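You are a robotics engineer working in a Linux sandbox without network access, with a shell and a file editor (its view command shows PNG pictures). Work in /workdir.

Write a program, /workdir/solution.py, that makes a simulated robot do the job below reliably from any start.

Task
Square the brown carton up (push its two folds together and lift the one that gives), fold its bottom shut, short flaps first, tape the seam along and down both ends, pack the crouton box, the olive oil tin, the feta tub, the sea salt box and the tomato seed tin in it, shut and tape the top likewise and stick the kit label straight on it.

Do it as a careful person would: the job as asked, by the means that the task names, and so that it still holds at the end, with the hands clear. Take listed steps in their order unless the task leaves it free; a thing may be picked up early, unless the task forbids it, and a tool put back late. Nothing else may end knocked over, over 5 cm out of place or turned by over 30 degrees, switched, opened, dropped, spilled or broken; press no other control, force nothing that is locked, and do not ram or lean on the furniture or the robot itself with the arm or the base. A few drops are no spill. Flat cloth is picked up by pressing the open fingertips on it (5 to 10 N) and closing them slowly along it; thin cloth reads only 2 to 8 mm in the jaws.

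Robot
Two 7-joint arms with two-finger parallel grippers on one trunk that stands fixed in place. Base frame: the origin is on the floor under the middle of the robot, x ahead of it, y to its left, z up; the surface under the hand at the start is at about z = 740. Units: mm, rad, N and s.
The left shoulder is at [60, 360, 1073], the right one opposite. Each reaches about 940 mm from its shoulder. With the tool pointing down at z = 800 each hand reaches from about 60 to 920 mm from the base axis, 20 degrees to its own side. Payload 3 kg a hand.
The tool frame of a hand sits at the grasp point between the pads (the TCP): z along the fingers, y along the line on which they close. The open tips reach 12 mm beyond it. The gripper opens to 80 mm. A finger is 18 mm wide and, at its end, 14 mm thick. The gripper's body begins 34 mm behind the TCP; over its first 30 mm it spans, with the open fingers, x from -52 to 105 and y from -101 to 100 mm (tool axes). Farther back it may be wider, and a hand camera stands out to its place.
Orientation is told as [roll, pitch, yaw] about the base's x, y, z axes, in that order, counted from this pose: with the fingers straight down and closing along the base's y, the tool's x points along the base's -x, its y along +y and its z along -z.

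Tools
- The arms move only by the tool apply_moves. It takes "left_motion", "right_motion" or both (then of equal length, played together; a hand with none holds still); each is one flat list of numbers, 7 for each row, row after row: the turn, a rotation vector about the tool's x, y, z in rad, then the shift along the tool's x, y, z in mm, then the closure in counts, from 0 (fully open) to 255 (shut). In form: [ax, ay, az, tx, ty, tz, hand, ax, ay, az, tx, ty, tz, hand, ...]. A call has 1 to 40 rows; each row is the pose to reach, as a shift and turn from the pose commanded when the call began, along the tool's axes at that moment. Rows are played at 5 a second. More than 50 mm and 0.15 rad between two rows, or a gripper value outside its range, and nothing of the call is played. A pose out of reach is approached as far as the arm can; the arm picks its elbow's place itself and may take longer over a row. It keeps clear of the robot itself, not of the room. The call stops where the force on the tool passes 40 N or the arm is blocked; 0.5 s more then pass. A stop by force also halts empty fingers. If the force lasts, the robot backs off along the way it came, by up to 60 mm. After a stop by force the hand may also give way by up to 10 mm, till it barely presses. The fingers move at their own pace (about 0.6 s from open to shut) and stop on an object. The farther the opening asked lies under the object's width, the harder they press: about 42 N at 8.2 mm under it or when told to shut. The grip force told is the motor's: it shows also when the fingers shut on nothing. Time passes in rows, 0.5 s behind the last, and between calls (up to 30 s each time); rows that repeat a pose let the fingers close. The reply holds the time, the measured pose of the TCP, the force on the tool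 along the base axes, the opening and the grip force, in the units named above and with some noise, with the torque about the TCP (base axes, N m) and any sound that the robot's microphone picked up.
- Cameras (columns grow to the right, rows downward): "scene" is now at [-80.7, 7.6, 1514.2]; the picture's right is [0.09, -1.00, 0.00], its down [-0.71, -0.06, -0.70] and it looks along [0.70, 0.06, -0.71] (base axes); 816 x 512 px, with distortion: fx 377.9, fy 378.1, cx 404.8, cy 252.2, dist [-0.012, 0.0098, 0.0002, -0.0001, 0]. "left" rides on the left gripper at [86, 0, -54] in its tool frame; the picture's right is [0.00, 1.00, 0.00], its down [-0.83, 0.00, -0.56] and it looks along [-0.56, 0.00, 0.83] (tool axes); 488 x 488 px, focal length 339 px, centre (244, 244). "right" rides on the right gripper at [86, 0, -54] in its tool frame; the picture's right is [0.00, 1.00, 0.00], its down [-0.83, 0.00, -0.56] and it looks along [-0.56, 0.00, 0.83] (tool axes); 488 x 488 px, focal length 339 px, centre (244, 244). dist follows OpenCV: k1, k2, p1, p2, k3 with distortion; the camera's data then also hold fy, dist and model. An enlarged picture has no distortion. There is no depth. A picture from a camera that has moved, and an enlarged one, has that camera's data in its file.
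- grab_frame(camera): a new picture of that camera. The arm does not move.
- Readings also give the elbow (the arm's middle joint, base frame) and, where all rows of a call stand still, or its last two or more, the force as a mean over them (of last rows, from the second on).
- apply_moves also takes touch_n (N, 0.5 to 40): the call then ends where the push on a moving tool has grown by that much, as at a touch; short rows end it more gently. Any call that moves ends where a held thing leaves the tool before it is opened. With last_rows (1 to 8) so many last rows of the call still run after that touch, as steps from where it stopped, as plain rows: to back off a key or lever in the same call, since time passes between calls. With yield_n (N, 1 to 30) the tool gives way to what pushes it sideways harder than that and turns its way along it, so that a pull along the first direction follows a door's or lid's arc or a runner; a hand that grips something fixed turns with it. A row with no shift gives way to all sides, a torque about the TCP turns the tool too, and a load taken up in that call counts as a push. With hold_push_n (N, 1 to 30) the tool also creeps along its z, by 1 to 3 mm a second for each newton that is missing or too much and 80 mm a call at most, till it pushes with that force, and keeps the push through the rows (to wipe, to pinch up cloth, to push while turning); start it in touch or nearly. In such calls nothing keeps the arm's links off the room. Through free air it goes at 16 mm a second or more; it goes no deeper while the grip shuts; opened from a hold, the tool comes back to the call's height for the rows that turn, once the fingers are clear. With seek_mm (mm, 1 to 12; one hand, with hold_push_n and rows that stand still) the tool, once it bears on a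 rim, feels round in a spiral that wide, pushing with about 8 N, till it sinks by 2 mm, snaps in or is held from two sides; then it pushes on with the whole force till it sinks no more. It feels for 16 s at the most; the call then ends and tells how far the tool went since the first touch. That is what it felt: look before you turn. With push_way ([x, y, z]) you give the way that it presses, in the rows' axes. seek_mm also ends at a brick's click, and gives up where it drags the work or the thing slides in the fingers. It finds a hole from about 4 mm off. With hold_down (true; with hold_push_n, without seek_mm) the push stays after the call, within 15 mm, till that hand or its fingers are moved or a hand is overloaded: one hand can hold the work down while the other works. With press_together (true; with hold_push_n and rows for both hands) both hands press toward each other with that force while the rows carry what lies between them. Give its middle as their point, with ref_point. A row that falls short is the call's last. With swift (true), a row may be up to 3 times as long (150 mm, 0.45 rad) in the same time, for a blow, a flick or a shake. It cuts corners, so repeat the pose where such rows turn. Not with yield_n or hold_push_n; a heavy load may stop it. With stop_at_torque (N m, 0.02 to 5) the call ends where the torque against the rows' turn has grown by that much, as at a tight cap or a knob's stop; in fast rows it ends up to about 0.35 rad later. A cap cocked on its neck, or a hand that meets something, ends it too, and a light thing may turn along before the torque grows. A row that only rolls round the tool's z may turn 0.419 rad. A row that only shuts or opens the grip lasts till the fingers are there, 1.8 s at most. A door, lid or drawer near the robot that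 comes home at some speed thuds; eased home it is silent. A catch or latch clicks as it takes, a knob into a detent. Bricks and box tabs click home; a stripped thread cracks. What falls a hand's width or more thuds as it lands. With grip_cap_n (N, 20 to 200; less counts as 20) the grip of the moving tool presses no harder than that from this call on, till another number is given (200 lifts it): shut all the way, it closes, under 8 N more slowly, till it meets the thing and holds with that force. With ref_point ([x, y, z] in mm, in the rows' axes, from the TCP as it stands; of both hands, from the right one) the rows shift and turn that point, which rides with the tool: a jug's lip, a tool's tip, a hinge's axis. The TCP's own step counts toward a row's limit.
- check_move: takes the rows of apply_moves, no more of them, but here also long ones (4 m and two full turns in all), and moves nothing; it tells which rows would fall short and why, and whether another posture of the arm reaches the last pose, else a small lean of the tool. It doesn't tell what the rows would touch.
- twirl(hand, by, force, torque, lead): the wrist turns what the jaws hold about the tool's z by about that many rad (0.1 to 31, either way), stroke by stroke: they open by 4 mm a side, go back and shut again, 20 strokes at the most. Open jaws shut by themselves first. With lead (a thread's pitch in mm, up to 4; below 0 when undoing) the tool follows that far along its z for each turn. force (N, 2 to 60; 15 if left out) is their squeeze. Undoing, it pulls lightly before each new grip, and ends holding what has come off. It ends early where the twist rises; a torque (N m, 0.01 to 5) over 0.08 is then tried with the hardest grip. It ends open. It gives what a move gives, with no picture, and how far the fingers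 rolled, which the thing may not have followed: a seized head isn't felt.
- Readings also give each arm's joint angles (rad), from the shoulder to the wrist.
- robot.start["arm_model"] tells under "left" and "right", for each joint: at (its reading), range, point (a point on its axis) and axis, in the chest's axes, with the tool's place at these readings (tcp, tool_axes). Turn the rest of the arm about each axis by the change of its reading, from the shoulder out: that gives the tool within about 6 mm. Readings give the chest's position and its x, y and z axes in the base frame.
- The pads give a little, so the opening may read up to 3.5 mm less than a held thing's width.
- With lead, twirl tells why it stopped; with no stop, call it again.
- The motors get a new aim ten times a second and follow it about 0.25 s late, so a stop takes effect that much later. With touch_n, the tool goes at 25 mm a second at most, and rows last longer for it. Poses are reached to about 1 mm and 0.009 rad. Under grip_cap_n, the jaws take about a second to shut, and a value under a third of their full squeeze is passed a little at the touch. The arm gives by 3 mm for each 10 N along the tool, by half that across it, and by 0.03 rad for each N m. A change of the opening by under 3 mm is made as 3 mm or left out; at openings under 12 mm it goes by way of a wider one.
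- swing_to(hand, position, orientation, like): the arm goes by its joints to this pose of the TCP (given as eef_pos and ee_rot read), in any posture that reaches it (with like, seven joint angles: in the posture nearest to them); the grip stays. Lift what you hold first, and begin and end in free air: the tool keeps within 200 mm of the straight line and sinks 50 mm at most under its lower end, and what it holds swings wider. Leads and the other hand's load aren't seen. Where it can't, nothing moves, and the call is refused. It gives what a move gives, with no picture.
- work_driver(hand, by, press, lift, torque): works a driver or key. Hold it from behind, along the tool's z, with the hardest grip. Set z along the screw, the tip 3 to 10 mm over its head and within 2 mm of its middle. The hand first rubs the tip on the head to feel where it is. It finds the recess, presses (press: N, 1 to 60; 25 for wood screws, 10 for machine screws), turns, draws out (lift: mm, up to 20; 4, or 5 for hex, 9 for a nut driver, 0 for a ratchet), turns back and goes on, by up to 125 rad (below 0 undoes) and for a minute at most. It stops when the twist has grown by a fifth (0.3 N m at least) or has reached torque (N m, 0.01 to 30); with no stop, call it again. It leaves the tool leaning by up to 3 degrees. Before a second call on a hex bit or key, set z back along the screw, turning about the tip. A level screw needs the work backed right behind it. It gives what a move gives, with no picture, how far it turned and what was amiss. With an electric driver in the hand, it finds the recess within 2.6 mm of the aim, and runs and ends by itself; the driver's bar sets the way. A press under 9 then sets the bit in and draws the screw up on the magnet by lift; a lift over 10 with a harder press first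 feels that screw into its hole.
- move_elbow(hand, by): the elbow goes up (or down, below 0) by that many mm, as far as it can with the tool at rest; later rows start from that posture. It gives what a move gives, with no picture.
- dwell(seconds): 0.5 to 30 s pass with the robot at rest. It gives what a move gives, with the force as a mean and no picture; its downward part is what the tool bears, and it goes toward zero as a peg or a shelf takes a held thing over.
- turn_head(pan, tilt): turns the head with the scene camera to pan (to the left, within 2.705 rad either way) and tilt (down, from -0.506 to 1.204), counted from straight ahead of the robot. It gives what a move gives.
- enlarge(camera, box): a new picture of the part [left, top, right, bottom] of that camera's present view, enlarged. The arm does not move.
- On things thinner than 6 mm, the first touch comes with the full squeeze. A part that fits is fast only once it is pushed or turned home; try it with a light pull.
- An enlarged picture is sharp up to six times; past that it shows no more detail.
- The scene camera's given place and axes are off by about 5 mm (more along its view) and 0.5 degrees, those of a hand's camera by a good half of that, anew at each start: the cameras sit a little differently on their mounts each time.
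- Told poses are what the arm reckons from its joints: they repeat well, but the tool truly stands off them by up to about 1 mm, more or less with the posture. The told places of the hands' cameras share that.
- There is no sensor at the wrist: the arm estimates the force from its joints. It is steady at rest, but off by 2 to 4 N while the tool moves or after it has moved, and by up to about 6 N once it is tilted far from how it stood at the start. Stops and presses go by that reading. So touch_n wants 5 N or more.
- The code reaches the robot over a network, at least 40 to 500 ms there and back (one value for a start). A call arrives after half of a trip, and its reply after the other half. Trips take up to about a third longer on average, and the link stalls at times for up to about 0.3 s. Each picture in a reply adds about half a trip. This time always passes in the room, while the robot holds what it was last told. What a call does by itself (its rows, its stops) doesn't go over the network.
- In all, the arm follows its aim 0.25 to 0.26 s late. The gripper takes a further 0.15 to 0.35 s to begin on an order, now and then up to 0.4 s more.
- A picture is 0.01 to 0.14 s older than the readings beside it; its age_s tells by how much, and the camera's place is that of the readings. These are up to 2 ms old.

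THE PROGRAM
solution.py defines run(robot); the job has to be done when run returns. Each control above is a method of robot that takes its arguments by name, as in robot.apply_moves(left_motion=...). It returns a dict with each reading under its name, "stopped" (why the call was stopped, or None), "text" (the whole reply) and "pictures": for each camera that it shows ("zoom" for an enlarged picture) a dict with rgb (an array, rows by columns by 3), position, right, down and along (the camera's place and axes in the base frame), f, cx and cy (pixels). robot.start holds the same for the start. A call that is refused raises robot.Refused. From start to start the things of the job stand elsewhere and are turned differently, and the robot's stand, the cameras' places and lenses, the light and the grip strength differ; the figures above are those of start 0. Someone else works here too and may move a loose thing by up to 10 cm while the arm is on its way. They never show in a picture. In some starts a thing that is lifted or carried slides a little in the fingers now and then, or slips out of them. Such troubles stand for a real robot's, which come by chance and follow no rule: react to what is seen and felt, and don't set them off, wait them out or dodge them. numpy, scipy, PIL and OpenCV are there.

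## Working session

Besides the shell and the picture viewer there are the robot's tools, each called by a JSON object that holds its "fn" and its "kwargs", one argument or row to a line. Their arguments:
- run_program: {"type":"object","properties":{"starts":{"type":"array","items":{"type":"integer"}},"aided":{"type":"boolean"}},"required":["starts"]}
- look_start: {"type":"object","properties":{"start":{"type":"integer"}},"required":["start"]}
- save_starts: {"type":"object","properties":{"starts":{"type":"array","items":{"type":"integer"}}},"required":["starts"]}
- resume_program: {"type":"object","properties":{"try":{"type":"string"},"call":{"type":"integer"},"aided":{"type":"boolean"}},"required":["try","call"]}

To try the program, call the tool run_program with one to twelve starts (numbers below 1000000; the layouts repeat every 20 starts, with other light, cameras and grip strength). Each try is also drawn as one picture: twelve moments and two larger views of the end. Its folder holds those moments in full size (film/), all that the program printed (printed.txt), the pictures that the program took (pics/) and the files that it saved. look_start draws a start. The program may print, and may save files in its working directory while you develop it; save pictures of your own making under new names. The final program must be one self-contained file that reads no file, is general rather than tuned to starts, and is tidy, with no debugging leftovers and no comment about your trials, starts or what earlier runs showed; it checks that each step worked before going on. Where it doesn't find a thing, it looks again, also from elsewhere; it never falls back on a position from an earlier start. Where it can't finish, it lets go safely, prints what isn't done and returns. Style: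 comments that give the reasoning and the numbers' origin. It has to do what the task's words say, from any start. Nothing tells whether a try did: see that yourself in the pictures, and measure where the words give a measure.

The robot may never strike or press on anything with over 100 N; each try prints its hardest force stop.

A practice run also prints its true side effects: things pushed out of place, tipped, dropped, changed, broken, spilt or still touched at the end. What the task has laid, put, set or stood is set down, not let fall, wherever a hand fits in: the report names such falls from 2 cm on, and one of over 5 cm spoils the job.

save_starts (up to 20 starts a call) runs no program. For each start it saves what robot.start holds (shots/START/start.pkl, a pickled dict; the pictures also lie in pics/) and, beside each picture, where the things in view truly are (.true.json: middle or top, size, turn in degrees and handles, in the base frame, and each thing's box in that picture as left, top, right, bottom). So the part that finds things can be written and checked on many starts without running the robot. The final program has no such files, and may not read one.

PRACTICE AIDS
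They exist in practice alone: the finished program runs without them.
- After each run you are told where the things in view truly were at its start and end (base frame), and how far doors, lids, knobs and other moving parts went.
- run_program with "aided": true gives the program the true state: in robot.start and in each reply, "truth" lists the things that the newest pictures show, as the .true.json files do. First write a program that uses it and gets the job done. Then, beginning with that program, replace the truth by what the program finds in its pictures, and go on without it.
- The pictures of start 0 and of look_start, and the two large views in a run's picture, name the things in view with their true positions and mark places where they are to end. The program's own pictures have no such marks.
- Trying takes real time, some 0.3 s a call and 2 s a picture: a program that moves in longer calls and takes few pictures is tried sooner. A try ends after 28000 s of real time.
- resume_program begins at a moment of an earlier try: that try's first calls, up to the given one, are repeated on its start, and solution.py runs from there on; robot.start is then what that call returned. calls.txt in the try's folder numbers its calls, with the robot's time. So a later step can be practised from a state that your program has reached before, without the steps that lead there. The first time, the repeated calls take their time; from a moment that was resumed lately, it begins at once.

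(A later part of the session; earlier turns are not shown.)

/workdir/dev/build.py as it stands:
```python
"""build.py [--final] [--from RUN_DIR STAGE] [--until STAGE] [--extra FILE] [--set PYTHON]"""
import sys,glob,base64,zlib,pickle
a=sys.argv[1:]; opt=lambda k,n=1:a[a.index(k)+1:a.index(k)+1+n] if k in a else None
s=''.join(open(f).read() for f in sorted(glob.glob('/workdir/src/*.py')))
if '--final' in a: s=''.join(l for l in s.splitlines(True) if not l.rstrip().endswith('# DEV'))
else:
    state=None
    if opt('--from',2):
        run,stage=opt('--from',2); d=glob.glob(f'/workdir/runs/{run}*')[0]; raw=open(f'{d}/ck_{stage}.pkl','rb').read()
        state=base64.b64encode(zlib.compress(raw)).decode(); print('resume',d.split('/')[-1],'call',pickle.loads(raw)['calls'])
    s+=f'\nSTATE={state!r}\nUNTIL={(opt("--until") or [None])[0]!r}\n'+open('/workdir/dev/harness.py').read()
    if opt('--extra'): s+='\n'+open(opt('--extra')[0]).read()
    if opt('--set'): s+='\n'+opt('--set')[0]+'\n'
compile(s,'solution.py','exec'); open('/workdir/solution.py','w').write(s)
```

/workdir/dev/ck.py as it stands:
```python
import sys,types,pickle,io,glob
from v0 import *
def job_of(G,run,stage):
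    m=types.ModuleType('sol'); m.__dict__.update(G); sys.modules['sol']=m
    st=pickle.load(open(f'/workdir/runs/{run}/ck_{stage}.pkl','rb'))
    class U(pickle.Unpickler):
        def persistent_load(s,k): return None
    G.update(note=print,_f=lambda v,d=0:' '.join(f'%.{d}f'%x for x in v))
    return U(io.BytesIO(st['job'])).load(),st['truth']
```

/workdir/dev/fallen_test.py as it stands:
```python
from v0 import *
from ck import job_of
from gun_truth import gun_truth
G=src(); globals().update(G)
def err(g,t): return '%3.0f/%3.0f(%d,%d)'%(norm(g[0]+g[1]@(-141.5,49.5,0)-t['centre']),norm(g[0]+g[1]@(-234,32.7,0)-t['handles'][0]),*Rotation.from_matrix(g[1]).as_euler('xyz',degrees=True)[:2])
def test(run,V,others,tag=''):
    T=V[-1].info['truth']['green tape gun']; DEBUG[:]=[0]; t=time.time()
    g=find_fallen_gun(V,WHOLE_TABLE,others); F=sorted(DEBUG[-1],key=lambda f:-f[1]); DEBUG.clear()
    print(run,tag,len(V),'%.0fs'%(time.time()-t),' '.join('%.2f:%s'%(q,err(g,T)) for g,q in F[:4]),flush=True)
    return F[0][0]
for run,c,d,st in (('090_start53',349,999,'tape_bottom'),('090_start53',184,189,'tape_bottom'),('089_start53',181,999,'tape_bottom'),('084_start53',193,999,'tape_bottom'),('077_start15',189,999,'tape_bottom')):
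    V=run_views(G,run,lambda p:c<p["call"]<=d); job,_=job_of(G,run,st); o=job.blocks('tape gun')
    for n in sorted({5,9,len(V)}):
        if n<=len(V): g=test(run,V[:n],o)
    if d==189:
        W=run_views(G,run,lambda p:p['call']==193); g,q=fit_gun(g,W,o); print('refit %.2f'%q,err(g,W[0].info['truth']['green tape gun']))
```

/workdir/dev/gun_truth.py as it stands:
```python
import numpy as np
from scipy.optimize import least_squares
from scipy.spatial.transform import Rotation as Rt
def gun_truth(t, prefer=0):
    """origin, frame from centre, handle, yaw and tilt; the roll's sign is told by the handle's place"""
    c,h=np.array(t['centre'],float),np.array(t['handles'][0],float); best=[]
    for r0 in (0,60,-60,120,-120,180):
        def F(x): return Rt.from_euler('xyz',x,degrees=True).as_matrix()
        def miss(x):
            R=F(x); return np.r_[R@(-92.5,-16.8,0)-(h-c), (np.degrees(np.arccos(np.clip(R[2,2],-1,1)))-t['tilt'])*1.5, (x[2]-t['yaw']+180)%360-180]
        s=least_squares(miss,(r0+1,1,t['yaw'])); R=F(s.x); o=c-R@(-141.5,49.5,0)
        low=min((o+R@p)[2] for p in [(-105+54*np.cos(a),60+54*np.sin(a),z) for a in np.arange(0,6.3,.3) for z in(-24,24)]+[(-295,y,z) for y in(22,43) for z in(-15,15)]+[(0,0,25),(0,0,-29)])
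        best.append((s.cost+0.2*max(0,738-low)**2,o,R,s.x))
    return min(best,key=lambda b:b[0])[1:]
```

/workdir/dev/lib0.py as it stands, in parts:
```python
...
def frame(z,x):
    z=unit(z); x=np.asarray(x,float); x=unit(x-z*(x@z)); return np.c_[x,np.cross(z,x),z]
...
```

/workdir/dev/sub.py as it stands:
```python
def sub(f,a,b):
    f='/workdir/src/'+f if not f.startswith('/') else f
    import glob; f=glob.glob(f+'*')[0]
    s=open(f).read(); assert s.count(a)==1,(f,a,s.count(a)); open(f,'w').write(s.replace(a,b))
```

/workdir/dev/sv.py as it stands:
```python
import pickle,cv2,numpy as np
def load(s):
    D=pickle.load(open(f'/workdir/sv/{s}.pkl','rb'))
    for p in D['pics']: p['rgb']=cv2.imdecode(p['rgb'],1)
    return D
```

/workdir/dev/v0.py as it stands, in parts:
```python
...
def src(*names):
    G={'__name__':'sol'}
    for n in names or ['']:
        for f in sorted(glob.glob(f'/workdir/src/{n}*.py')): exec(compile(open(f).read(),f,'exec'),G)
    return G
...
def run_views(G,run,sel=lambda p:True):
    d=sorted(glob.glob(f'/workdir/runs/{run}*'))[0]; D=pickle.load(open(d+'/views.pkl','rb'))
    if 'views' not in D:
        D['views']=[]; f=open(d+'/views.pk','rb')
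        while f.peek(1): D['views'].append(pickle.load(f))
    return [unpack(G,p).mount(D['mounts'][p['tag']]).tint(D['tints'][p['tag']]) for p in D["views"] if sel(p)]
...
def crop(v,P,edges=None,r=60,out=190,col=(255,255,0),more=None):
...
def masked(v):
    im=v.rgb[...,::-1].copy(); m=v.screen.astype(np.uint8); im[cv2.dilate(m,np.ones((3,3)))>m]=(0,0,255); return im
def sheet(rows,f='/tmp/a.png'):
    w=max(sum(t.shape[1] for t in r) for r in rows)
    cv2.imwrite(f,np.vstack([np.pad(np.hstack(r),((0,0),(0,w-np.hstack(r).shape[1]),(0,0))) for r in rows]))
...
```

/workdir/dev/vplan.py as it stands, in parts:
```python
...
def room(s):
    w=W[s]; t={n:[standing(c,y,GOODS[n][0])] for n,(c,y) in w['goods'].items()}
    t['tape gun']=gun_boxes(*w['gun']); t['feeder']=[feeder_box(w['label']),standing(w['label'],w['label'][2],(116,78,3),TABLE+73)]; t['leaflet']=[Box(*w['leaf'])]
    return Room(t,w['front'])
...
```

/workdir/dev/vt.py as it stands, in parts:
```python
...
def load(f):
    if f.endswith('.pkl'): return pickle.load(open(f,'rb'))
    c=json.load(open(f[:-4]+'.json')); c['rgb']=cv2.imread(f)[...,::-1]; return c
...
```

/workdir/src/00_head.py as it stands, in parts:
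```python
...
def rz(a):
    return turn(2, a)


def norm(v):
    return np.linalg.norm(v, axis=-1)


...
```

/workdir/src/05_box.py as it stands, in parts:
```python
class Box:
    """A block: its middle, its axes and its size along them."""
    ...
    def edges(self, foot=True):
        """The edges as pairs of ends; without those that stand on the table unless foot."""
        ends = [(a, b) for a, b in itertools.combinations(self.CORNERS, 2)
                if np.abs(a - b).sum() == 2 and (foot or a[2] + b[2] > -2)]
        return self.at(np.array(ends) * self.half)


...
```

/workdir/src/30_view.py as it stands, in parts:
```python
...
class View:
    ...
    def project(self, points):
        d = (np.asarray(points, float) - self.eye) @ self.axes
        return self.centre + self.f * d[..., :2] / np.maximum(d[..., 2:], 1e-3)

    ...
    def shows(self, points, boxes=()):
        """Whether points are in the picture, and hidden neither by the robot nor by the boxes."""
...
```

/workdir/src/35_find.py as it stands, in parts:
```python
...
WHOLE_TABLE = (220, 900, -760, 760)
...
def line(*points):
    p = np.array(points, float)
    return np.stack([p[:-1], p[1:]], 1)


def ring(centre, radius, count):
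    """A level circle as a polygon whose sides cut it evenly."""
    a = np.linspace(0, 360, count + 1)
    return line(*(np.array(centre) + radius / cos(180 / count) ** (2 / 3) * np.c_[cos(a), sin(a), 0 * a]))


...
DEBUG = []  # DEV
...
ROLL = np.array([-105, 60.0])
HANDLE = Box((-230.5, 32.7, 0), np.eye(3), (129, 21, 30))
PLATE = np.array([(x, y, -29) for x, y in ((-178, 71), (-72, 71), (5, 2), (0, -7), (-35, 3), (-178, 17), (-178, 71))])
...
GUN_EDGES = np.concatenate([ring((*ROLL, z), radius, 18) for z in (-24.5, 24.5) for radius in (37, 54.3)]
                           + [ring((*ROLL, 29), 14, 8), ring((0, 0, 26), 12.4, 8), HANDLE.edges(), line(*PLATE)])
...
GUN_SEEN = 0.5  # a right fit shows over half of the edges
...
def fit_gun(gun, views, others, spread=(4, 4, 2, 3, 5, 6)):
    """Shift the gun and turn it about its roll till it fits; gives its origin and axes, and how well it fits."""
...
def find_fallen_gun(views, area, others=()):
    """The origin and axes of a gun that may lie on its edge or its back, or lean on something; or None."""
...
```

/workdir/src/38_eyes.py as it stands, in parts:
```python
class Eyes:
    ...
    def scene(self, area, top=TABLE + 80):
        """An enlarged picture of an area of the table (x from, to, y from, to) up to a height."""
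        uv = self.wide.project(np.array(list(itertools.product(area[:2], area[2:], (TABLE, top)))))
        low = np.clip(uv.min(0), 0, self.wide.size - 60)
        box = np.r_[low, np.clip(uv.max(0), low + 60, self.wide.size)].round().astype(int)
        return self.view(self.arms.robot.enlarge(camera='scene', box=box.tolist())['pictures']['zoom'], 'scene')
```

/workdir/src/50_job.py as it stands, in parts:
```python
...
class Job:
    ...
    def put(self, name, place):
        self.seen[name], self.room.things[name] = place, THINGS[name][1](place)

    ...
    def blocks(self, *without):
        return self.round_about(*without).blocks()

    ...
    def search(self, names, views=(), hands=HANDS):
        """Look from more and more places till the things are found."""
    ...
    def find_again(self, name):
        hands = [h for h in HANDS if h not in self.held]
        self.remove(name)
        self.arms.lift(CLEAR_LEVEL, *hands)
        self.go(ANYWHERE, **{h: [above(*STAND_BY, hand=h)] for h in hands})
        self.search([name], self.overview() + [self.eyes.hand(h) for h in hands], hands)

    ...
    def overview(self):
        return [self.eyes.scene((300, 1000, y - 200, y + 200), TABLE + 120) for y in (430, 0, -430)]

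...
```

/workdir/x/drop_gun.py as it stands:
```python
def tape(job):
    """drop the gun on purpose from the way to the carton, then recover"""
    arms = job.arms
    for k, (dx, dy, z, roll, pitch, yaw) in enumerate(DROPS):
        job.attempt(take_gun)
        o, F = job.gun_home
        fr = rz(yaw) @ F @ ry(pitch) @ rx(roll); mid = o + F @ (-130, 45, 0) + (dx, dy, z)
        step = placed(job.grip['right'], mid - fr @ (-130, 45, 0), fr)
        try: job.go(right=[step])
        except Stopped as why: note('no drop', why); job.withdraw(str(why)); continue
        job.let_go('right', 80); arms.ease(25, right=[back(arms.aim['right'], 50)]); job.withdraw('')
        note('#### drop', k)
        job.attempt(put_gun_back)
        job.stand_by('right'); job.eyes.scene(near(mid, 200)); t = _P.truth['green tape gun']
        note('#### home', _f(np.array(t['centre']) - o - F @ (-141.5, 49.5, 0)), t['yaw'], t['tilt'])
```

View /tmp/a.png

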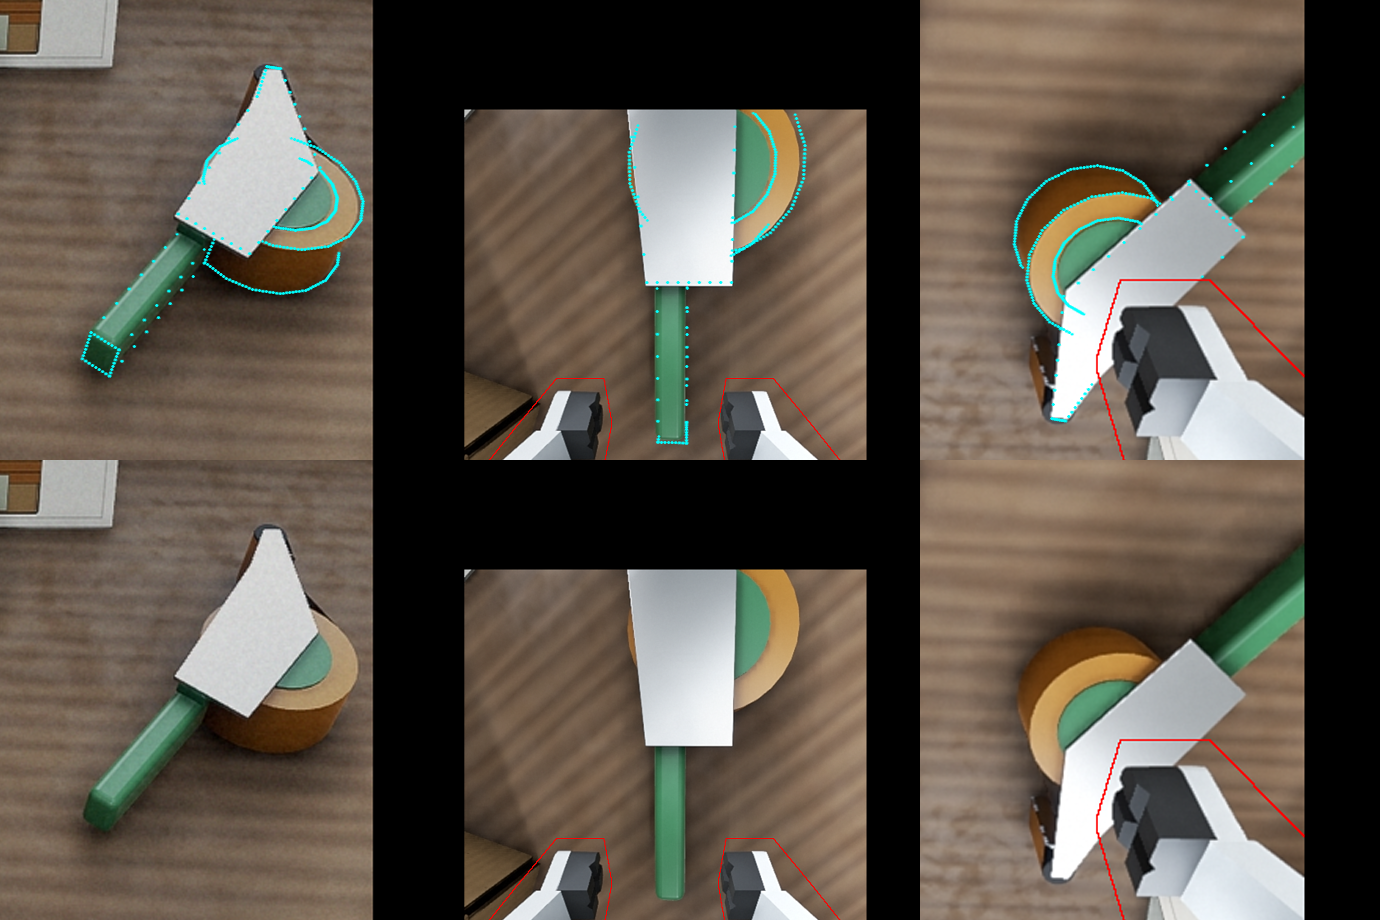

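```bash
cd /workdir && cat src/32_fit.py | sed -n 1,89p
```

```text
def colour(view, points, hue, width, pale=0.2):
    """0 to 1: how well the picture has this hue at the points. Glare only takes saturation away."""
    h, s, _ = view.hsv(points)
    return np.clip(2 - 2 * np.abs(wrap(h - hue)) / width, 0, 1) * np.clip(s / pale - 0.5, 0, 1)


def whiteness(view, points, dark=0.45):
    _, s, v = view.hsv(points)
    return np.clip(2.5 - s / 0.1, 0, 1) * np.clip((v - dark) / 0.2, 0, 1)


def mean_of_views(views, points, measure, boxes=()):
    """Mean of measure(view, points) over the pictures that show each point; 0 where none does."""
    total, count = np.zeros((2,) + points.shape[:-1], np.float32)
    for v in views:
        seen = v.shows(points, boxes)
        if seen.any():
            total[seen] += measure(v, points[seen])
            count += seen
    return total / np.maximum(count, 1)


def fit(model, guess, spread, views, others=(), pitch=7.0, rounds=(1, 0.3, 0.1)):
    """Lay a model's edges on the edges in the pictures.

    model(numbers) gives edges (pairs of ends) and the blocks that can hide them. The numbers are
    sought within about twice the spread. Returns them and the share of the seen edges that lie on
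    an edge of a picture.
    """
    x, spread = np.array(guess, float), np.array(spread, float)
    rng = np.random.default_rng(0)
    ends = model(x)[0]
    counts = np.maximum(1, norm(ends[:, 1] - ends[:, 0]) // pitch).astype(int)
    which = np.repeat(np.arange(len(ends)), counts)
    part = np.concatenate([(np.arange(n) + 0.5) / n for n in counts])[:, None]
    half, quality = 40, 0.0  # a profile across an edge has 2 * half + 1 samples

    def points(numbers):
        e, blocks = model(numbers)
        return e[which, 0] * (1 - part) + e[which, 1] * part, unit(e[which, 1] - e[which, 0]), blocks

    for scale in rounds:
        p, along, blocks = points(x)
        moved = [points(x + 0.01 * d)[0] for d in np.diag(spread * scale)]
        slopes, peaks, steps = [], [], []
        for v in views:
            seen = v.shows(p, list(blocks) + list(others))
            uv = v.project(p[seen])
            tangent = v.project(p[seen] + along[seen]) - uv
            # An edge seen end on tells nothing.
            long = norm(tangent) > 0.3 * v.f / norm(p[seen] - v.eye)
            if long.sum() < 4:
                continue
            seen[seen], uv, tangent = long, uv[long], unit(tangent[long])
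            across = tangent[:, ::-1] * [1, -1]
            slope = np.stack([((v.project(m[seen]) - uv) * across).sum(1) for m in moved], 1) / 0.01
            step = max(0.25, 2.5 * np.percentile(norm(slope), 90) / half)
            line = uv[:, None] + across[:, None] * (np.arange(-half, half + 1) * step)[:, None]
            shift = across[:, None] * max(0.8, step * 0.6)
            jump = sum(v.light(line + shift + t * tangent[:, None]) - v.light(line - shift + t * tangent[:, None])
                       for t in (-2, 0, 2)) / 3
            strength = norm(jump)
            crest = strength >= ndimage.maximum_filter1d(strength, 3, axis=1)
            peaks.append(crest * strength ** 2 / (strength ** 2 + 0.12 ** 2))
            slopes.append(slope / step)
            steps.append(np.full(len(slope), step))
        if not slopes:
            return x, 0.0
        slopes, peaks, steps = np.concatenate(slopes), np.concatenate(peaks), np.concatenate(steps)
        rows, reach = np.arange(len(slopes)), np.arange(-12, 13)
        width = 4.0 if scale == rounds[-1] else 2.5
        pull = np.exp(ndimage.grey_dilation(np.log(peaks + 1e-4), structure=-0.5 * (reach[None] / width) ** 2))
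        pull[:, [0, -1]] = pull.mean()

        def score(d):
            at = np.clip(d @ slopes.T + half, 0, 2 * half - 1e-6)
            i = at.astype(int)
            return (pull[rows, i] * (i + 1 - at) + pull[rows, i + 1] * (at - i)).mean(1)

        # Draw trials, then draw again round the best of them, ever closer.
        trials = np.r_[np.zeros((1, len(x))), rng.normal(0, 1, (500 if scale == 1 else 150, len(x)))]
        for size in (0.4, 0.25, 0.15, 0.08, 0.04, 0.02):
            best = trials[np.argsort(-score(trials))[:6]]
            trials = np.r_[best, np.repeat(best, 20, 0) + rng.normal(0, size, (120, len(x)))]
        scores = score(trials)
        x, quality = x + trials[scores.argmax()] * spread * scale, scores.max()
    return x, quality
```

```bash
cd /workdir && cat > /tmp/t1.py <<'E'
from v0 import *
G=src(); globals().update(G)
V=run_views(G,'092_start53',lambda p:p["call"]>215)
T=pickle.load(open('/tmp/T.pkl','rb'))
# rectify the plate's plane and the roll's upper face, in gun coordinates
def rect(v,z):
    xs,ys=np.meshgrid(np.arange(-310,30,.5),np.arange(-30,130,.5))
    P=T[0]+np.stack([xs,ys,0*xs+z],-1)@T[1].T
    uv=v.project(P.reshape(-1,3)).reshape(*xs.shape,2).astype(np.float32)-.5
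    im=cv2.remap(masked(v),uv[...,0],uv[...,1],cv2.INTER_CUBIC)
    def px(p): return (int((p[0]+310)*2*8),int((p[1]+30)*2*8))
    for e in GUN_EDGES:
        if abs(e[0][2]-z)<3 and abs(e[1][2]-z)<3:
            for p in np.linspace(e[0],e[1],max(2,int(norm(e[1]-e[0])/4))): cv2.circle(im,px(p),5,(255,255,0),-1,cv2.LINE_AA,3)
    return im
P=T[0]+T[1]@(-140,45,0)
VV=[v for v in V if v.shows(P[None])[0]]
sheet([[rect(VV[i],-29),rect(VV[i],-24.5)] for i in (0,2,11)])
E
./py /tmp/t1.py
```

```text
(no output)
```

View /tmp/a.png

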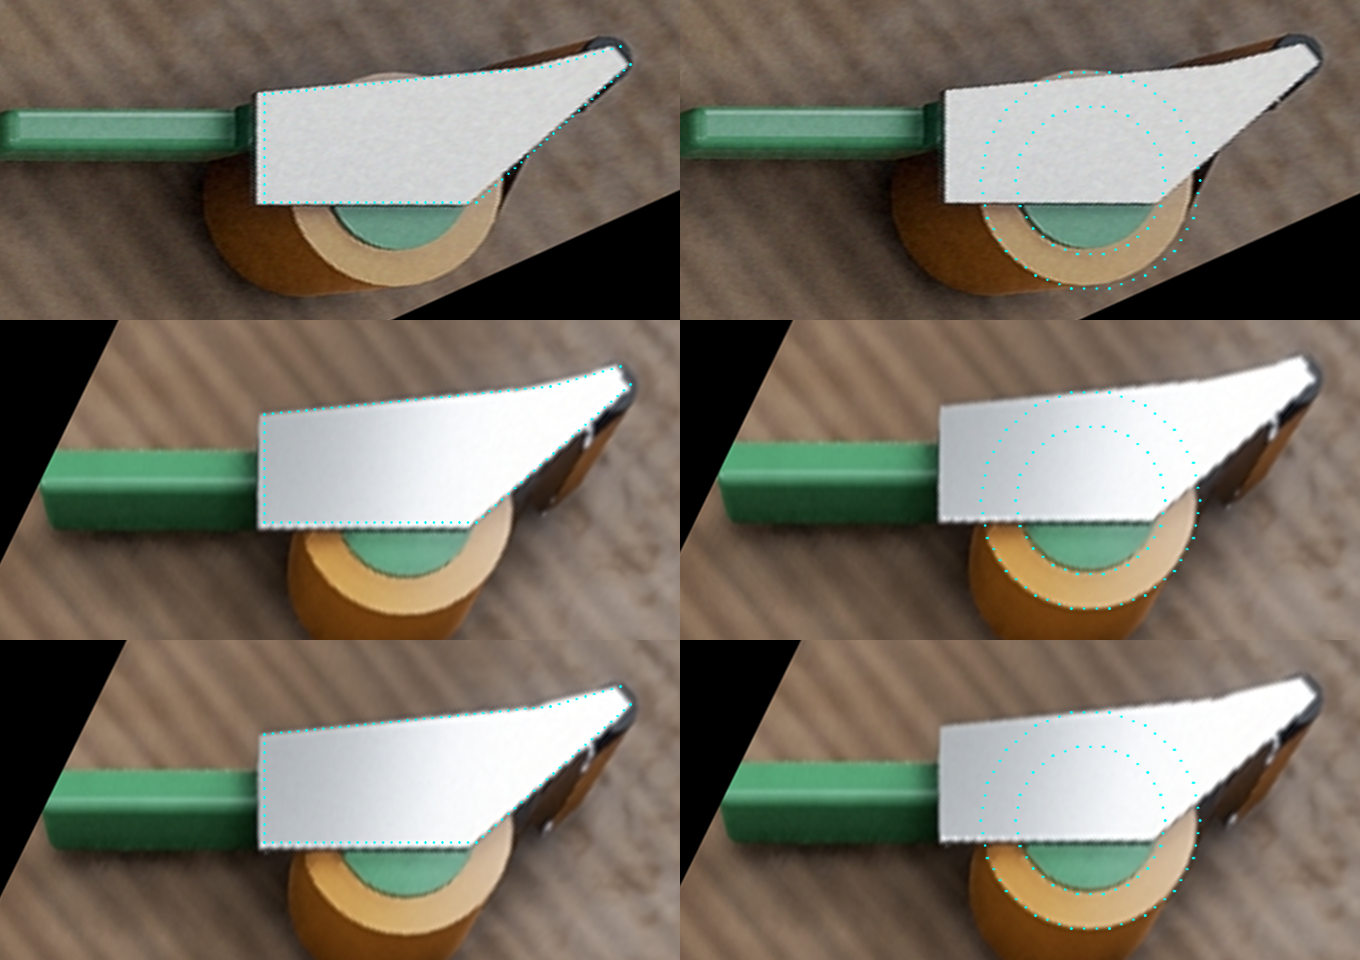

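```bash
cd /workdir && ./py - <<'E'
from sub import sub
sub('35_',"""    Box((-35, 15, 0), rz(-20), (100, 36, 54)), Box((-125, 44, -27), np.eye(3), (106, 54, 4))]""",
"""    Box((-35, 15, 0), rz(-20), (100, 36, 54)), Box((-126, 44, -27), np.eye(3), (108, 54, 4)),
    Box((-107, 25, -27), rz(-5.6), (142, 30, 4)), Box((-61, 38, -27), rz(-42), (60, 34, 4))]""")
sub('35_',"((-178, 71), (-72, 71), (5, 2), (0, -7), (-35, 3), (-178, 17), (-178, 71))","((-180, 71), (-73, 71), (5, 2), (-1, -7), (-42, 4), (-180, 17), (-180, 71))")
sub('35_',"(180, -4)","(180, -2)")
E
cat >> dev/fallen_test.py <<'E'
run='092_start53'; job,_=job_of(G,run,'tape_bottom'); o=job.blocks('tape gun')
for a,b in ((222,226),(238,242),(254,258),(254,270),(254,299)):
    g=test(run,run_views(G,run,lambda p:a<p["call"]<=b),o)
    for c in (230,246):
        W=run_views(G,run,lambda p:p['call'] in (c,c+1)); 
        for w in (W[:1],W): g2,q=fit_gun(g,w,o); print('   refit %.2f'%q,err(g2,W[0].info['truth']['green tape gun']),end='')
    print()
E
timeout 560 ./py dev/fallen_test.py
```

```text
090_start53  5 4s 0.26:859/973(28,1) 0.25:901/1009(132,-14)
090_start53  9 7s 0.23:877/985(93,-8) 0.22:1195/1152(-99,40)
090_start53  15 11s 0.64:  2/  3(-90,-28) 0.35:  5/  3(87,-3)
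090_start53  5 4s 0.65:  3/  4(-90,48) 0.64:  3/  4(-90,48)
refit 0.69   3/  3(-90,47)
089_start53  5 4s 0.70:  3/  4(-91,48) 0.69:  3/  4(-91,48)
089_start53  9 7s 0.62:  3/  4(-89,48) 0.24:913/1060(100,-6)
089_start53  15 11s 0.62:  3/  4(-89,48) 0.62:  3/  4(-89,48)
084_start53  5 4s 0.72:  1/  3(-89,-21) 0.46: 30/  8(-145,-18)
084_start53  9 7s 0.71:  2/  3(-90,-21) 0.45:  9/ 17(-42,-19)
084_start53  15 10s 0.70:  2/  2(-90,-20) 0.70:  2/  2(-90,-21)
077_start15  5 4s 0.57:  5/  8(176,-2) 0.52: 37/ 29(-39,-17)
077_start15  8 6s 0.61:  3/  3(-176,-2) 0.37: 37/ 33(-129,-13)
092_start53  4 3s 0.63:  3/  4(-177,-1) 0.19:833/825(116,-11)
   refit 0.53   5/  5(-172,-1)   refit 0.54   3/  4(-176,-1)   refit 0.55   3/  4(-175,-1)   refit 0.54   3/  4(-177,-1)
092_start53  4 3s 0.63:  4/  5(-177,-1) 0.00:804/819(107,-12)
   refit 0.51   4/  4(-173,-1)   refit 0.54   3/  4(-176,-1)   refit 0.53   3/  4(-175,-1)   refit 0.56   4/  5(-177,-1)
092_start53  4 3s 0.63:  4/  5(-177,-1) 0.28:853/796(173,0)
   refit 0.50   4/  4(-173,-1)   refit 0.55   3/  3(-177,-1)   refit 0.55   3/  4(-175,-1)   refit 0.54   3/  4(-177,-1)
092_start53  8 6s 0.58:  3/  6(-179,-2) 0.26:  8/  8(-127,-17)
   refit 0.52   4/  4(-173,-2)   refit 0.53   3/  5(-177,-1)   refit 0.56   3/  4(-175,-2)   refit 0.54   3/  5(-177,-1)
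092_start53  14 10s 0.58:  3/  5(-179,-2) 0.22:853/796(174,0)
   refit 0.52   4/  4(-172,-2)   refit 0.52   3/  4(-176,-2)   refit 0.55   3/  4(-175,-2)   refit 0.53   3/  5(-177,-2)
```

```bash
cd /workdir && ./py - <<'E'
from sub import sub
sub('35_',"GUN_SEEN = 0.5  # a right fit shows over half of the edges\n","")
sub('35_',"    return gun if quality > GUN_SEEN else None","    return gun if quality > 0.5 else None")
sub('67_',"""    job.put('tape gun', gun)
    if quality < GUN_SEEN:
        job.find_again('tape gun')
    return quality >= GUN_SEEN
""","""    if quality < 0.4:
        job.find_again('tape gun')
        return False
    job.put('tape gun', gun)
    return True
""")
E
./py dev/build.py --from 084_start53 tape_bottom --until turn_upright --extra x/drop_gun.py --set "QUIET=False; DROPS=[(60,0,200,-40,70,0),(80,0,120,100,0,20),(100,-40,110,170,0,0),(100,30,200,120,30,60)]"
```

```text
resume 084_start53 call 153
```

{"fn": "resume_program", "kwargs": {
  "try": "084_start53",
  "call": 153,
  "aided": true
}}

```text
start 53: the program ran to its end; ended at 433 s after 67 calls; force stops 0; side effects: none; picture: runs/093_start53/film.png
truly, at the start (base frame, mm): brown carton middle [469.0, 5.0, 742.0], turned -90.0 degrees; crouton box middle [374.0, 187.0, 760.0], turned 36.0 degrees; brown carton inside top [424.0, 5.0, 828.0], turned -90.0 degrees; olive oil tin middle [361.0, 344.0, 756.0], turned -58.0 degrees; feta tub middle [463.0, 369.0, 758.0], turned -172.0 degrees; sea salt box middle [513.0, 194.0, 756.0], turned 99.0 degrees; tomato seed tin middle [400.0, -553.0, 751.0], turned 172.0 degrees; kit label middle [604.0, 250.0, 815.0], turned -90.0 degrees; label feeder middle [630.0, 250.0, 777.0], turned -90.0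 degrees; brown carton back top flap middle [563.0, -165.0, 752.0], turned to 0.0 degrees (shut 90.0, open 0.0); brown carton back wall middle [469.0, -165.0, 752.0], turned to 178.0 degrees (shut 90.0, open 0.0); brown carton left wall middle [469.0, 40.0, 749.0], turned to 2.0 degrees (shut 90.0, open 0.0); brown carton left top flap middle [559.0, 40.0, 749.0], turned to 0.0 degrees (shut 90.0, open 0.0); brown carton back bottom flap middle [375.0, -165.0, 752.0], turned to 0.0 degrees (shut 90.0, open 0.0); brown carton front top flap middle [563.0, 5.0, 742.0], turned to 0.0 degrees (shut 90.0, open 0.0); brown carton left bottom flap middle [379.0, 40.0, 749.0], turned to 0.0 degrees (shut 90.0, open 0.0)
truly, at the end (base frame, mm): brown carton middle [472.0, -59.0, 876.0], turned -61.0 degrees; crouton box middle [574.0, 387.0, 760.0], turned 66.0 degrees; olive oil tin middle [361.0, 344.0, 756.0], turned -58.0 degrees; feta tub middle [463.0, 369.0, 758.0], turned -172.0 degrees; sea salt box middle [513.0, 194.0, 756.0], turned 99.0 degrees; tomato seed tin middle [400.0, -553.0, 751.0], turned 172.0 degrees; kit label middle [604.0, 250.0, 815.0], turned -90.0 degrees; brown carton left wall middle [488.0, 90.0, 876.0], turned to 90.2 degrees (shut 90.0, open 0.0); brown carton front bottom flap middle [501.0, -42.0, 954.0], turned to 51.3 degrees (shut 90.0, open 0.0); brown carton left bottom flap middle [509.0, 53.0, 925.0], turned to 87.2 degrees (shut 90.0, open 0.0); brown carton right bottom flap middle [586.0, -84.0, 925.0], turned to 87.6 degrees (shut 90.0, open 0.0); brown carton left top flap middle [488.0, 90.0, 787.0], turned to 0.0 degrees (shut 90.0, open 0.0); brown carton front top flap middle [472.0, -59.0, 783.0], turned to -0.6 degrees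 (shut 90.0, open 0.0); brown carton right wall middle [608.0, -122.0, 876.0], turned to 90.2 degrees (shut 90.0, open 0.0); brown carton back bottom flap middle [596.0, 12.0, 957.0], turned to 46.4 degrees (shut 90.0, open 0.0); green tape gun middle [358.0, -443.0, 782.0], turned 4.0 degrees
truly, parts that move: brown carton back top flap turns from 90 (shut) to 0 (open) degrees: 0 at the start, 0 to 0 on the way, 0 at the end; brown carton back wall turns from 90 (shut) to 0 (open) degrees: 178 at the start, 89.8 to 178 on the way, 89.8 at the end; brown carton left wall turns from 90 (shut) to 0 (open) degrees: 2 at the start, 2 to 90.2 on the way, 90.2 at the end; brown carton left top flap turns from 90 (shut) to 0 (open) degrees: 0 at the start, 0 to 0 on the way, 0 at the end; brown carton back bottom flap turns from 90 (shut) to 0 (open) degrees: 0 at the start, 0 to 46.4 on the way, 46.4 at the end; brown carton front top flap turns from 90 (shut) to 0 (open) degrees: 0 at the start, -0.6 to 0 on the way, -0.6 at the end; brown carton left bottom flap turns from 90 (shut) to 0 (open) degrees: 0 at the start, 0 to 87.2 on the way, 87.2 at the end; brown carton right bottom flap turns from 90 (shut) to 0 (open) degrees: 87.6 at the start, 87.6 to 87.6 on the way, 87.6 at the end
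gun 498 -405 769 0 0 2 true [498.0, -406.0, 769.0] 2.0 0
#### drop 0
FAILED in tape_bottom call 219 Unfinished('cannot find the tape gun') ['attempt:1801', 'tape:2880', 'attempt:1801', 'put_gun_back:2399', 'take_gun:2386', 'find_again:1851', 'search:1844']
calls 220 refused 0 t 420.5 wall 140
```

```bash
cd /workdir && cat > /tmp/t1.py <<'E'
from v0 import *
from ck import job_of
G=src(); globals().update(G)
def err(g,t): return '%3.0f/%3.0f(%d,%d)'%(norm(g[0]+g[1]@(-141.5,49.5,0)-t['centre']),norm(g[0]+g[1]@(-234,32.7,0)-t['handles'][0]),*Rotation.from_matrix(g[1]).as_euler('xyz',degrees=True)[:2])
run='093_start53'; V=run_views(G,run,lambda p:p["call"]>176); job,_=job_of(G,run,'tape_bottom'); o=job.blocks('tape gun')
t=V[-1].info['truth']['green tape gun']; print(t, job.room.front)
DEBUG[:]=[0]; find_fallen_gun(V,WHOLE_TABLE,o); print([(round(q,2),err(g,t)) for g,q in DEBUG[-1]]); DEBUG.clear()
P=np.array(t['centre'],float)
VV=[v for v in V if v.shows(P[None])[0]]
print([(v.camera,v.info['call']) for v in VV])
sheet([[crop(v,P,None,220,300) for v in VV]])
E
./py /tmp/t1.py; cat src/38_eyes.py
```

```text
{'name': 'green tape gun', 'centre': [358.0, -443.0, 782.0], 'size': [307.0, 125.0, 58.0], 'yaw': 4.0, 'tilt': 90, 'foot_top_z': [645.0, 918.0], 'handles': [[270.0, -450.0, 745.0]]} 285.6644207608167
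[(np.float64(0.32), ' 10/ 18(87,-17)'), (np.float64(0.26), ' 10/ 31(33,-3)')]
[('scene', 181), ('right', 183), ('right', 189), ('right', 203)]


class Eyes:
    """Takes pictures, with the mounts' errors and the colour casts taken off and the robot masked."""

    BALL = unit(np.array([p for p in itertools.product((-1, 0, 1), repeat=3) if any(p)])) * 1.15

    def __init__(self, arms):
        self.arms, self.mounts, self.tints, self.wide = arms, {}, {}, None

    def robot_parts(self):
        for hand in HANDS:
            p, r = self.arms.pose(hand)
            for centre, radius in zip(arm_balls(self.arms.joints(hand), hand), ARM_RADII):
                yield centre + radius * self.BALL
            yield MIRROR[hand] @ SHOULDER + (85, 110, 130) * self.BALL
            for points in ([b.at(Box.CORNERS * (b.half + 2)) for b in HAND_BOXES]
                           + [finger(self.arms.opening(hand), s) * (1.3, 1, 1) for s in (1, -1)]):
                yield p + points @ r.T

    def view(self, picture, camera):
        v = View(picture, camera).mount(self.mounts.get(camera, np.zeros(6))).tint(self.tints.get(camera, 0))
        for points in self.robot_parts():
            ahead = points[(points - v.eye) @ v.axes[:, 2] > 40]
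            if len(ahead) > 2:
                cv2.fillConvexPoly(v.screen, cv2.convexHull(v.project(ahead).astype(np.int32)), 1)
        v.screen = cv2.dilate(v.screen, np.ones((9, 9)))
        return v

    def hand(self, hand):
        return self.view(self.arms.robot.grab_frame(camera=hand)['pictures'][hand], hand)

    def aim_head(self):
        """Turn the head to the table once; the scene camera's error is known for this place alone."""
        self.arms.take(self.arms.robot.turn_head(pan=0, tilt=0.85))
        self.wide = View(self.arms.robot.grab_frame(camera='scene')['pictures']['scene'], 'scene')

    def scene(self, area, top=TABLE + 80):
        """An enlarged picture of an area of the table (x from, to, y from, to) up to a height."""
        uv = self.wide.project(np.array(list(itertools.product(area[:2], area[2:], (TABLE, top)))))
        low = np.clip(uv.min(0), 0, self.wide.size - 60)
        box = np.r_[low, np.clip(uv.max(0), low + 60, self.wide.size)].round().astype(int)
        return self.view(self.arms.robot.enlarge(camera='scene', box=box.tolist())['pictures']['zoom'], 'scene')
```

View /tmp/a.png

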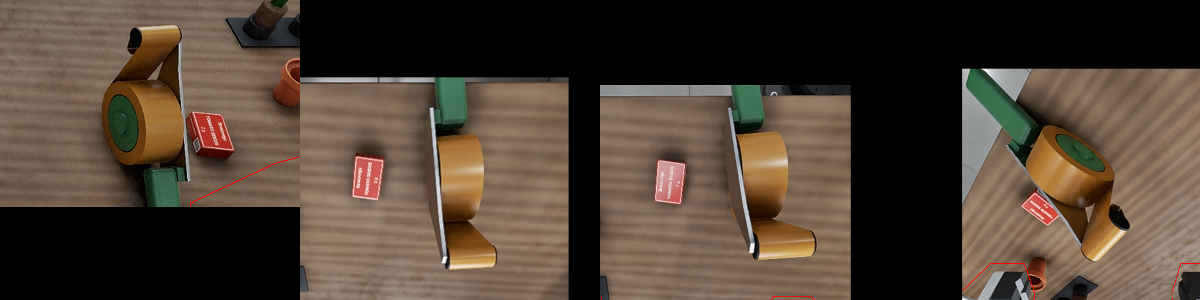

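```bash
cd /workdir && ./py - <<'E'
from sub import sub
sub('35_',"""GUN_EDGES = np.concatenate([ring((*ROLL, z), radius, 18) for z in (-24.5, 24.5) for radius in (37, 54.3)]
                           + [ring((*ROLL, 29), 14, 8), ring((0, 0, 26), 12.4, 8), HANDLE.edges(), line(*PLATE)])
""","""GUN_BODY = np.concatenate([ring((*ROLL, z), radius, 18) for z in (-24.5, 24.5) for radius in (37, 54.3)]
                          + [ring((*ROLL, 29), 14, 8), ring((0, 0, 26), 12.4, 8), line(*PLATE)])
GUN_EDGES = np.concatenate([GUN_BODY, HANDLE.edges()])
""")
sub('35_',"""# its nose, or leaning on something.
GUN_RESTS = ((0, 0), (180, -2), (90, -7), (-90, -21), (-90, 49), (45, -6), (135, -6), (-45, -17), (-135, -17))""",
"""# its nose, with its handle over the table's edge, or leaning on something.
GUN_RESTS = ((0, 0), (180, -2), (90, -7), (-90, -21), (-90, 49), (-90, -33),
             (45, -6), (135, -6), (-45, -17), (-135, -17))""")
sub('35_',"""    \"\"\"The gun's origin and axes with its handle over xy and its lowest point on the table.\"\"\"""","""    \"\"\"The gun's origin and axes with its handle over xy and its body on the table.\"\"\"""")
sub('35_',"TABLE - (GUN_EDGES @ frame[2]).min()","TABLE - (GUN_BODY @ frame[2]).min()")
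sub('50_',"self.search([name], self.overview() +","self.search([name], self.overview(170) +")
sub('50_',"""    def overview(self):
        return [self.eyes.scene((300, 1000,""","""    def overview(self, nearest=300):
        return [self.eyes.scene((nearest, 1000,""")
E
./py /tmp/t1.py; timeout 500 ./py dev/fallen_test.py | grep -v "^   refit"
```

```text
{'name': 'green tape gun', 'centre': [358.0, -443.0, 782.0], 'size': [307.0, 125.0, 58.0], 'yaw': 4.0, 'tilt': 90, 'foot_top_z': [645.0, 918.0], 'handles': [[270.0, -450.0, 745.0]]} 285.6644207608167
[(np.float64(0.62), '  2/  4(-90,-33)'), (np.float64(0.32), ' 11/ 19(87,-17)')]
[('scene', 181), ('right', 183), ('right', 189), ('right', 203)]
090_start53  5 4s 0.25:901/1009(132,-14) 0.14:869/957(-115,-48)
090_start53  9 7s 0.22:1195/1152(-99,40) 0.20:898/1000(-90,-22)
090_start53  15 11s 0.64:  2/  3(-90,-28) 0.39: 16/  9(-71,-31)
090_start53  5 4s 0.65:  3/  4(-90,48) 0.64:  3/  4(-90,48)
refit 0.69   3/  3(-90,47)
089_start53  5 4s 0.70:  3/  4(-91,48) 0.69:  3/  4(-91,48)
089_start53  9 7s 0.62:  3/  4(-89,48) 0.24:913/1060(101,-6)
089_start53  15 11s 0.62:  3/  4(-89,48) 0.62:  3/  4(-89,48)
084_start53  5 4s 0.72:  1/  3(-89,-21) 0.46: 30/  8(-145,-18)
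084_start53  9 7s 0.71:  2/  3(-90,-21) 0.71:  2/  3(-90,-21)
084_start53  15 11s 0.70:  2/  2(-90,-20) 0.70:  2/  2(-90,-21)
077_start15  5 4s 0.57:  5/  8(176,-2) 0.52: 37/ 29(-39,-17)
077_start15  8 6s 0.61:  3/  3(-176,-2) 0.37: 37/ 33(-129,-13)
092_start53  4 4s 0.63:  3/  4(-177,-1) 0.20:832/818(-151,-13)
092_start53  4 4s 0.63:  4/  5(-177,-1) 0.19:834/818(-133,-16)
092_start53  4 4s 0.63:  4/  5(-177,-1) 0.28:853/796(173,0)
092_start53  8 7s 0.58:  3/  6(-179,-2) 0.27: 24/ 12(-98,-26)
092_start53  14 11s 0.58:  3/  5(-179,-2) 0.22:853/796(174,0)
```

```bash
cd /workdir && ./py dev/build.py --from 084_start53 tape_bottom --until turn_upright --extra x/drop_gun.py --set "QUIET=False; DROPS=[(60,0,200,-40,70,0),(80,0,120,100,0,20),(100,-40,110,170,0,0),(100,30,200,120,30,60)]"
```

```text
resume 084_start53 call 153
```

{"fn": "resume_program", "kwargs": {
  "try": "084_start53",
  "call": 153,
  "aided": true
}}

```text
start 53: the program ran to its end; ended at 511 s after 106 calls; force stops 0; side effects: kit gun on the floor; picture: runs/094_start53/film.png
truly, at the start (base frame, mm): brown carton middle [469.0, 5.0, 742.0], turned -90.0 degrees; crouton box middle [374.0, 187.0, 760.0], turned 36.0 degrees; brown carton inside top [424.0, 5.0, 828.0], turned -90.0 degrees; olive oil tin middle [361.0, 344.0, 756.0], turned -58.0 degrees; feta tub middle [463.0, 369.0, 758.0], turned -172.0 degrees; sea salt box middle [513.0, 194.0, 756.0], turned 99.0 degrees; tomato seed tin middle [400.0, -553.0, 751.0], turned 172.0 degrees; kit label middle [604.0, 250.0, 815.0], turned -90.0 degrees; label feeder middle [630.0, 250.0, 777.0], turned -90.0 degrees; brown carton back top flap middle [563.0, -165.0, 752.0], turned to 0.0 degrees (shut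 90.0, open 0.0); brown carton back wall middle [469.0, -165.0, 752.0], turned to 178.0 degrees (shut 90.0, open 0.0); brown carton left wall middle [469.0, 40.0, 749.0], turned to 2.0 degrees (shut 90.0, open 0.0); brown carton left top flap middle [559.0, 40.0, 749.0], turned to 0.0 degrees (shut 90.0, open 0.0); brown carton back bottom flap middle [375.0, -165.0, 752.0], turned to 0.0 degrees (shut 90.0, open 0.0); brown carton front top flap middle [563.0, 5.0, 742.0], turned to 0.0 degrees (shut 90.0, open 0.0); brown carton left bottom flap middle [379.0, 40.0, 749.0], turned to 0.0 degrees (shut 90.0, open 0.0)
truly, at the end (base frame, mm): brown carton middle [472.0, -59.0, 876.0], turned -61.0 degrees; crouton box middle [574.0, 387.0, 760.0], turned 66.0 degrees; olive oil tin middle [361.0, 344.0, 756.0], turned -58.0 degrees; feta tub middle [463.0, 369.0, 758.0], turned -172.0 degrees; sea salt box middle [513.0, 194.0, 756.0], turned 99.0 degrees; tomato seed tin middle [400.0, -553.0, 751.0], turned 172.0 degrees; kit label middle [604.0, 250.0, 815.0], turned -90.0 degrees; brown carton left wall middle [488.0, 90.0, 876.0], turned to 90.2 degrees (shut 90.0, open 0.0); brown carton front bottom flap middle [501.0, -42.0, 954.0], turned to 51.3 degrees (shut 90.0, open 0.0); brown carton left bottom flap middle [509.0, 53.0, 925.0], turned to 87.2 degrees (shut 90.0, open 0.0); brown carton right bottom flap middle [586.0, -84.0, 925.0], turned to 87.6 degrees (shut 90.0, open 0.0); brown carton left top flap middle [488.0, 90.0, 787.0], turned to 0.0 degrees (shut 90.0, open 0.0); brown carton front top flap middle [472.0, -59.0, 783.0], turned to -0.6 degrees (shut 90.0, open 0.0); brown carton right wall middle [608.0, -122.0, 876.0], turned to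 90.2 degrees (shut 90.0, open 0.0); brown carton back bottom flap middle [596.0, 12.0, 957.0], turned to 46.4 degrees (shut 90.0, open 0.0); brown carton back wall middle [623.0, 27.0, 876.0], turned to 89.8 degrees (shut 90.0, open 0.0)
truly, parts that move: brown carton back top flap turns from 90 (shut) to 0 (open) degrees: 0 at the start, 0 to 0 on the way, 0 at the end; brown carton back wall turns from 90 (shut) to 0 (open) degrees: 178 at the start, 89.8 to 178 on the way, 89.8 at the end; brown carton left wall turns from 90 (shut) to 0 (open) degrees: 2 at the start, 2 to 90.2 on the way, 90.2 at the end; brown carton left top flap turns from 90 (shut) to 0 (open) degrees: 0 at the start, 0 to 0 on the way, 0 at the end; brown carton back bottom flap turns from 90 (shut) to 0 (open) degrees: 0 at the start, 0 to 46.4 on the way, 46.4 at the end; brown carton front top flap turns from 90 (shut) to 0 (open) degrees: 0 at the start, -0.6 to 0 on the way, -0.6 at the end; brown carton left bottom flap turns from 90 (shut) to 0 (open) degrees: 0 at the start, 0 to 87.2 on the way, 87.2 at the end; brown carton right bottom flap turns from 90 (shut) to 0 (open) degrees: 87.6 at the start, 87.6 to 87.6 on the way, 87.6 at the end
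gun 498 -405 769 0 0 2 true [498.0, -406.0, 769.0] 2.0 0
#### drop 0
gun 332 -424 777 -105 -44 15 true [330.0, -425.0, 779.0] 15.0 100
carry gun 3 [] None
carry gun 3 [] None
drag gun 364 -418 862 106 28 0
refit gun q0.42
FAILED in tape_bottom call 258 Unfinished('cannot find the tape gun') ['attempt:1803', 'tape:2882', 'attempt:1803', 'put_gun_back:2401', 'take_gun:2388', 'find_again:1853', 'search:1846']
calls 259 refused 0 t 496.2 wall 258
```

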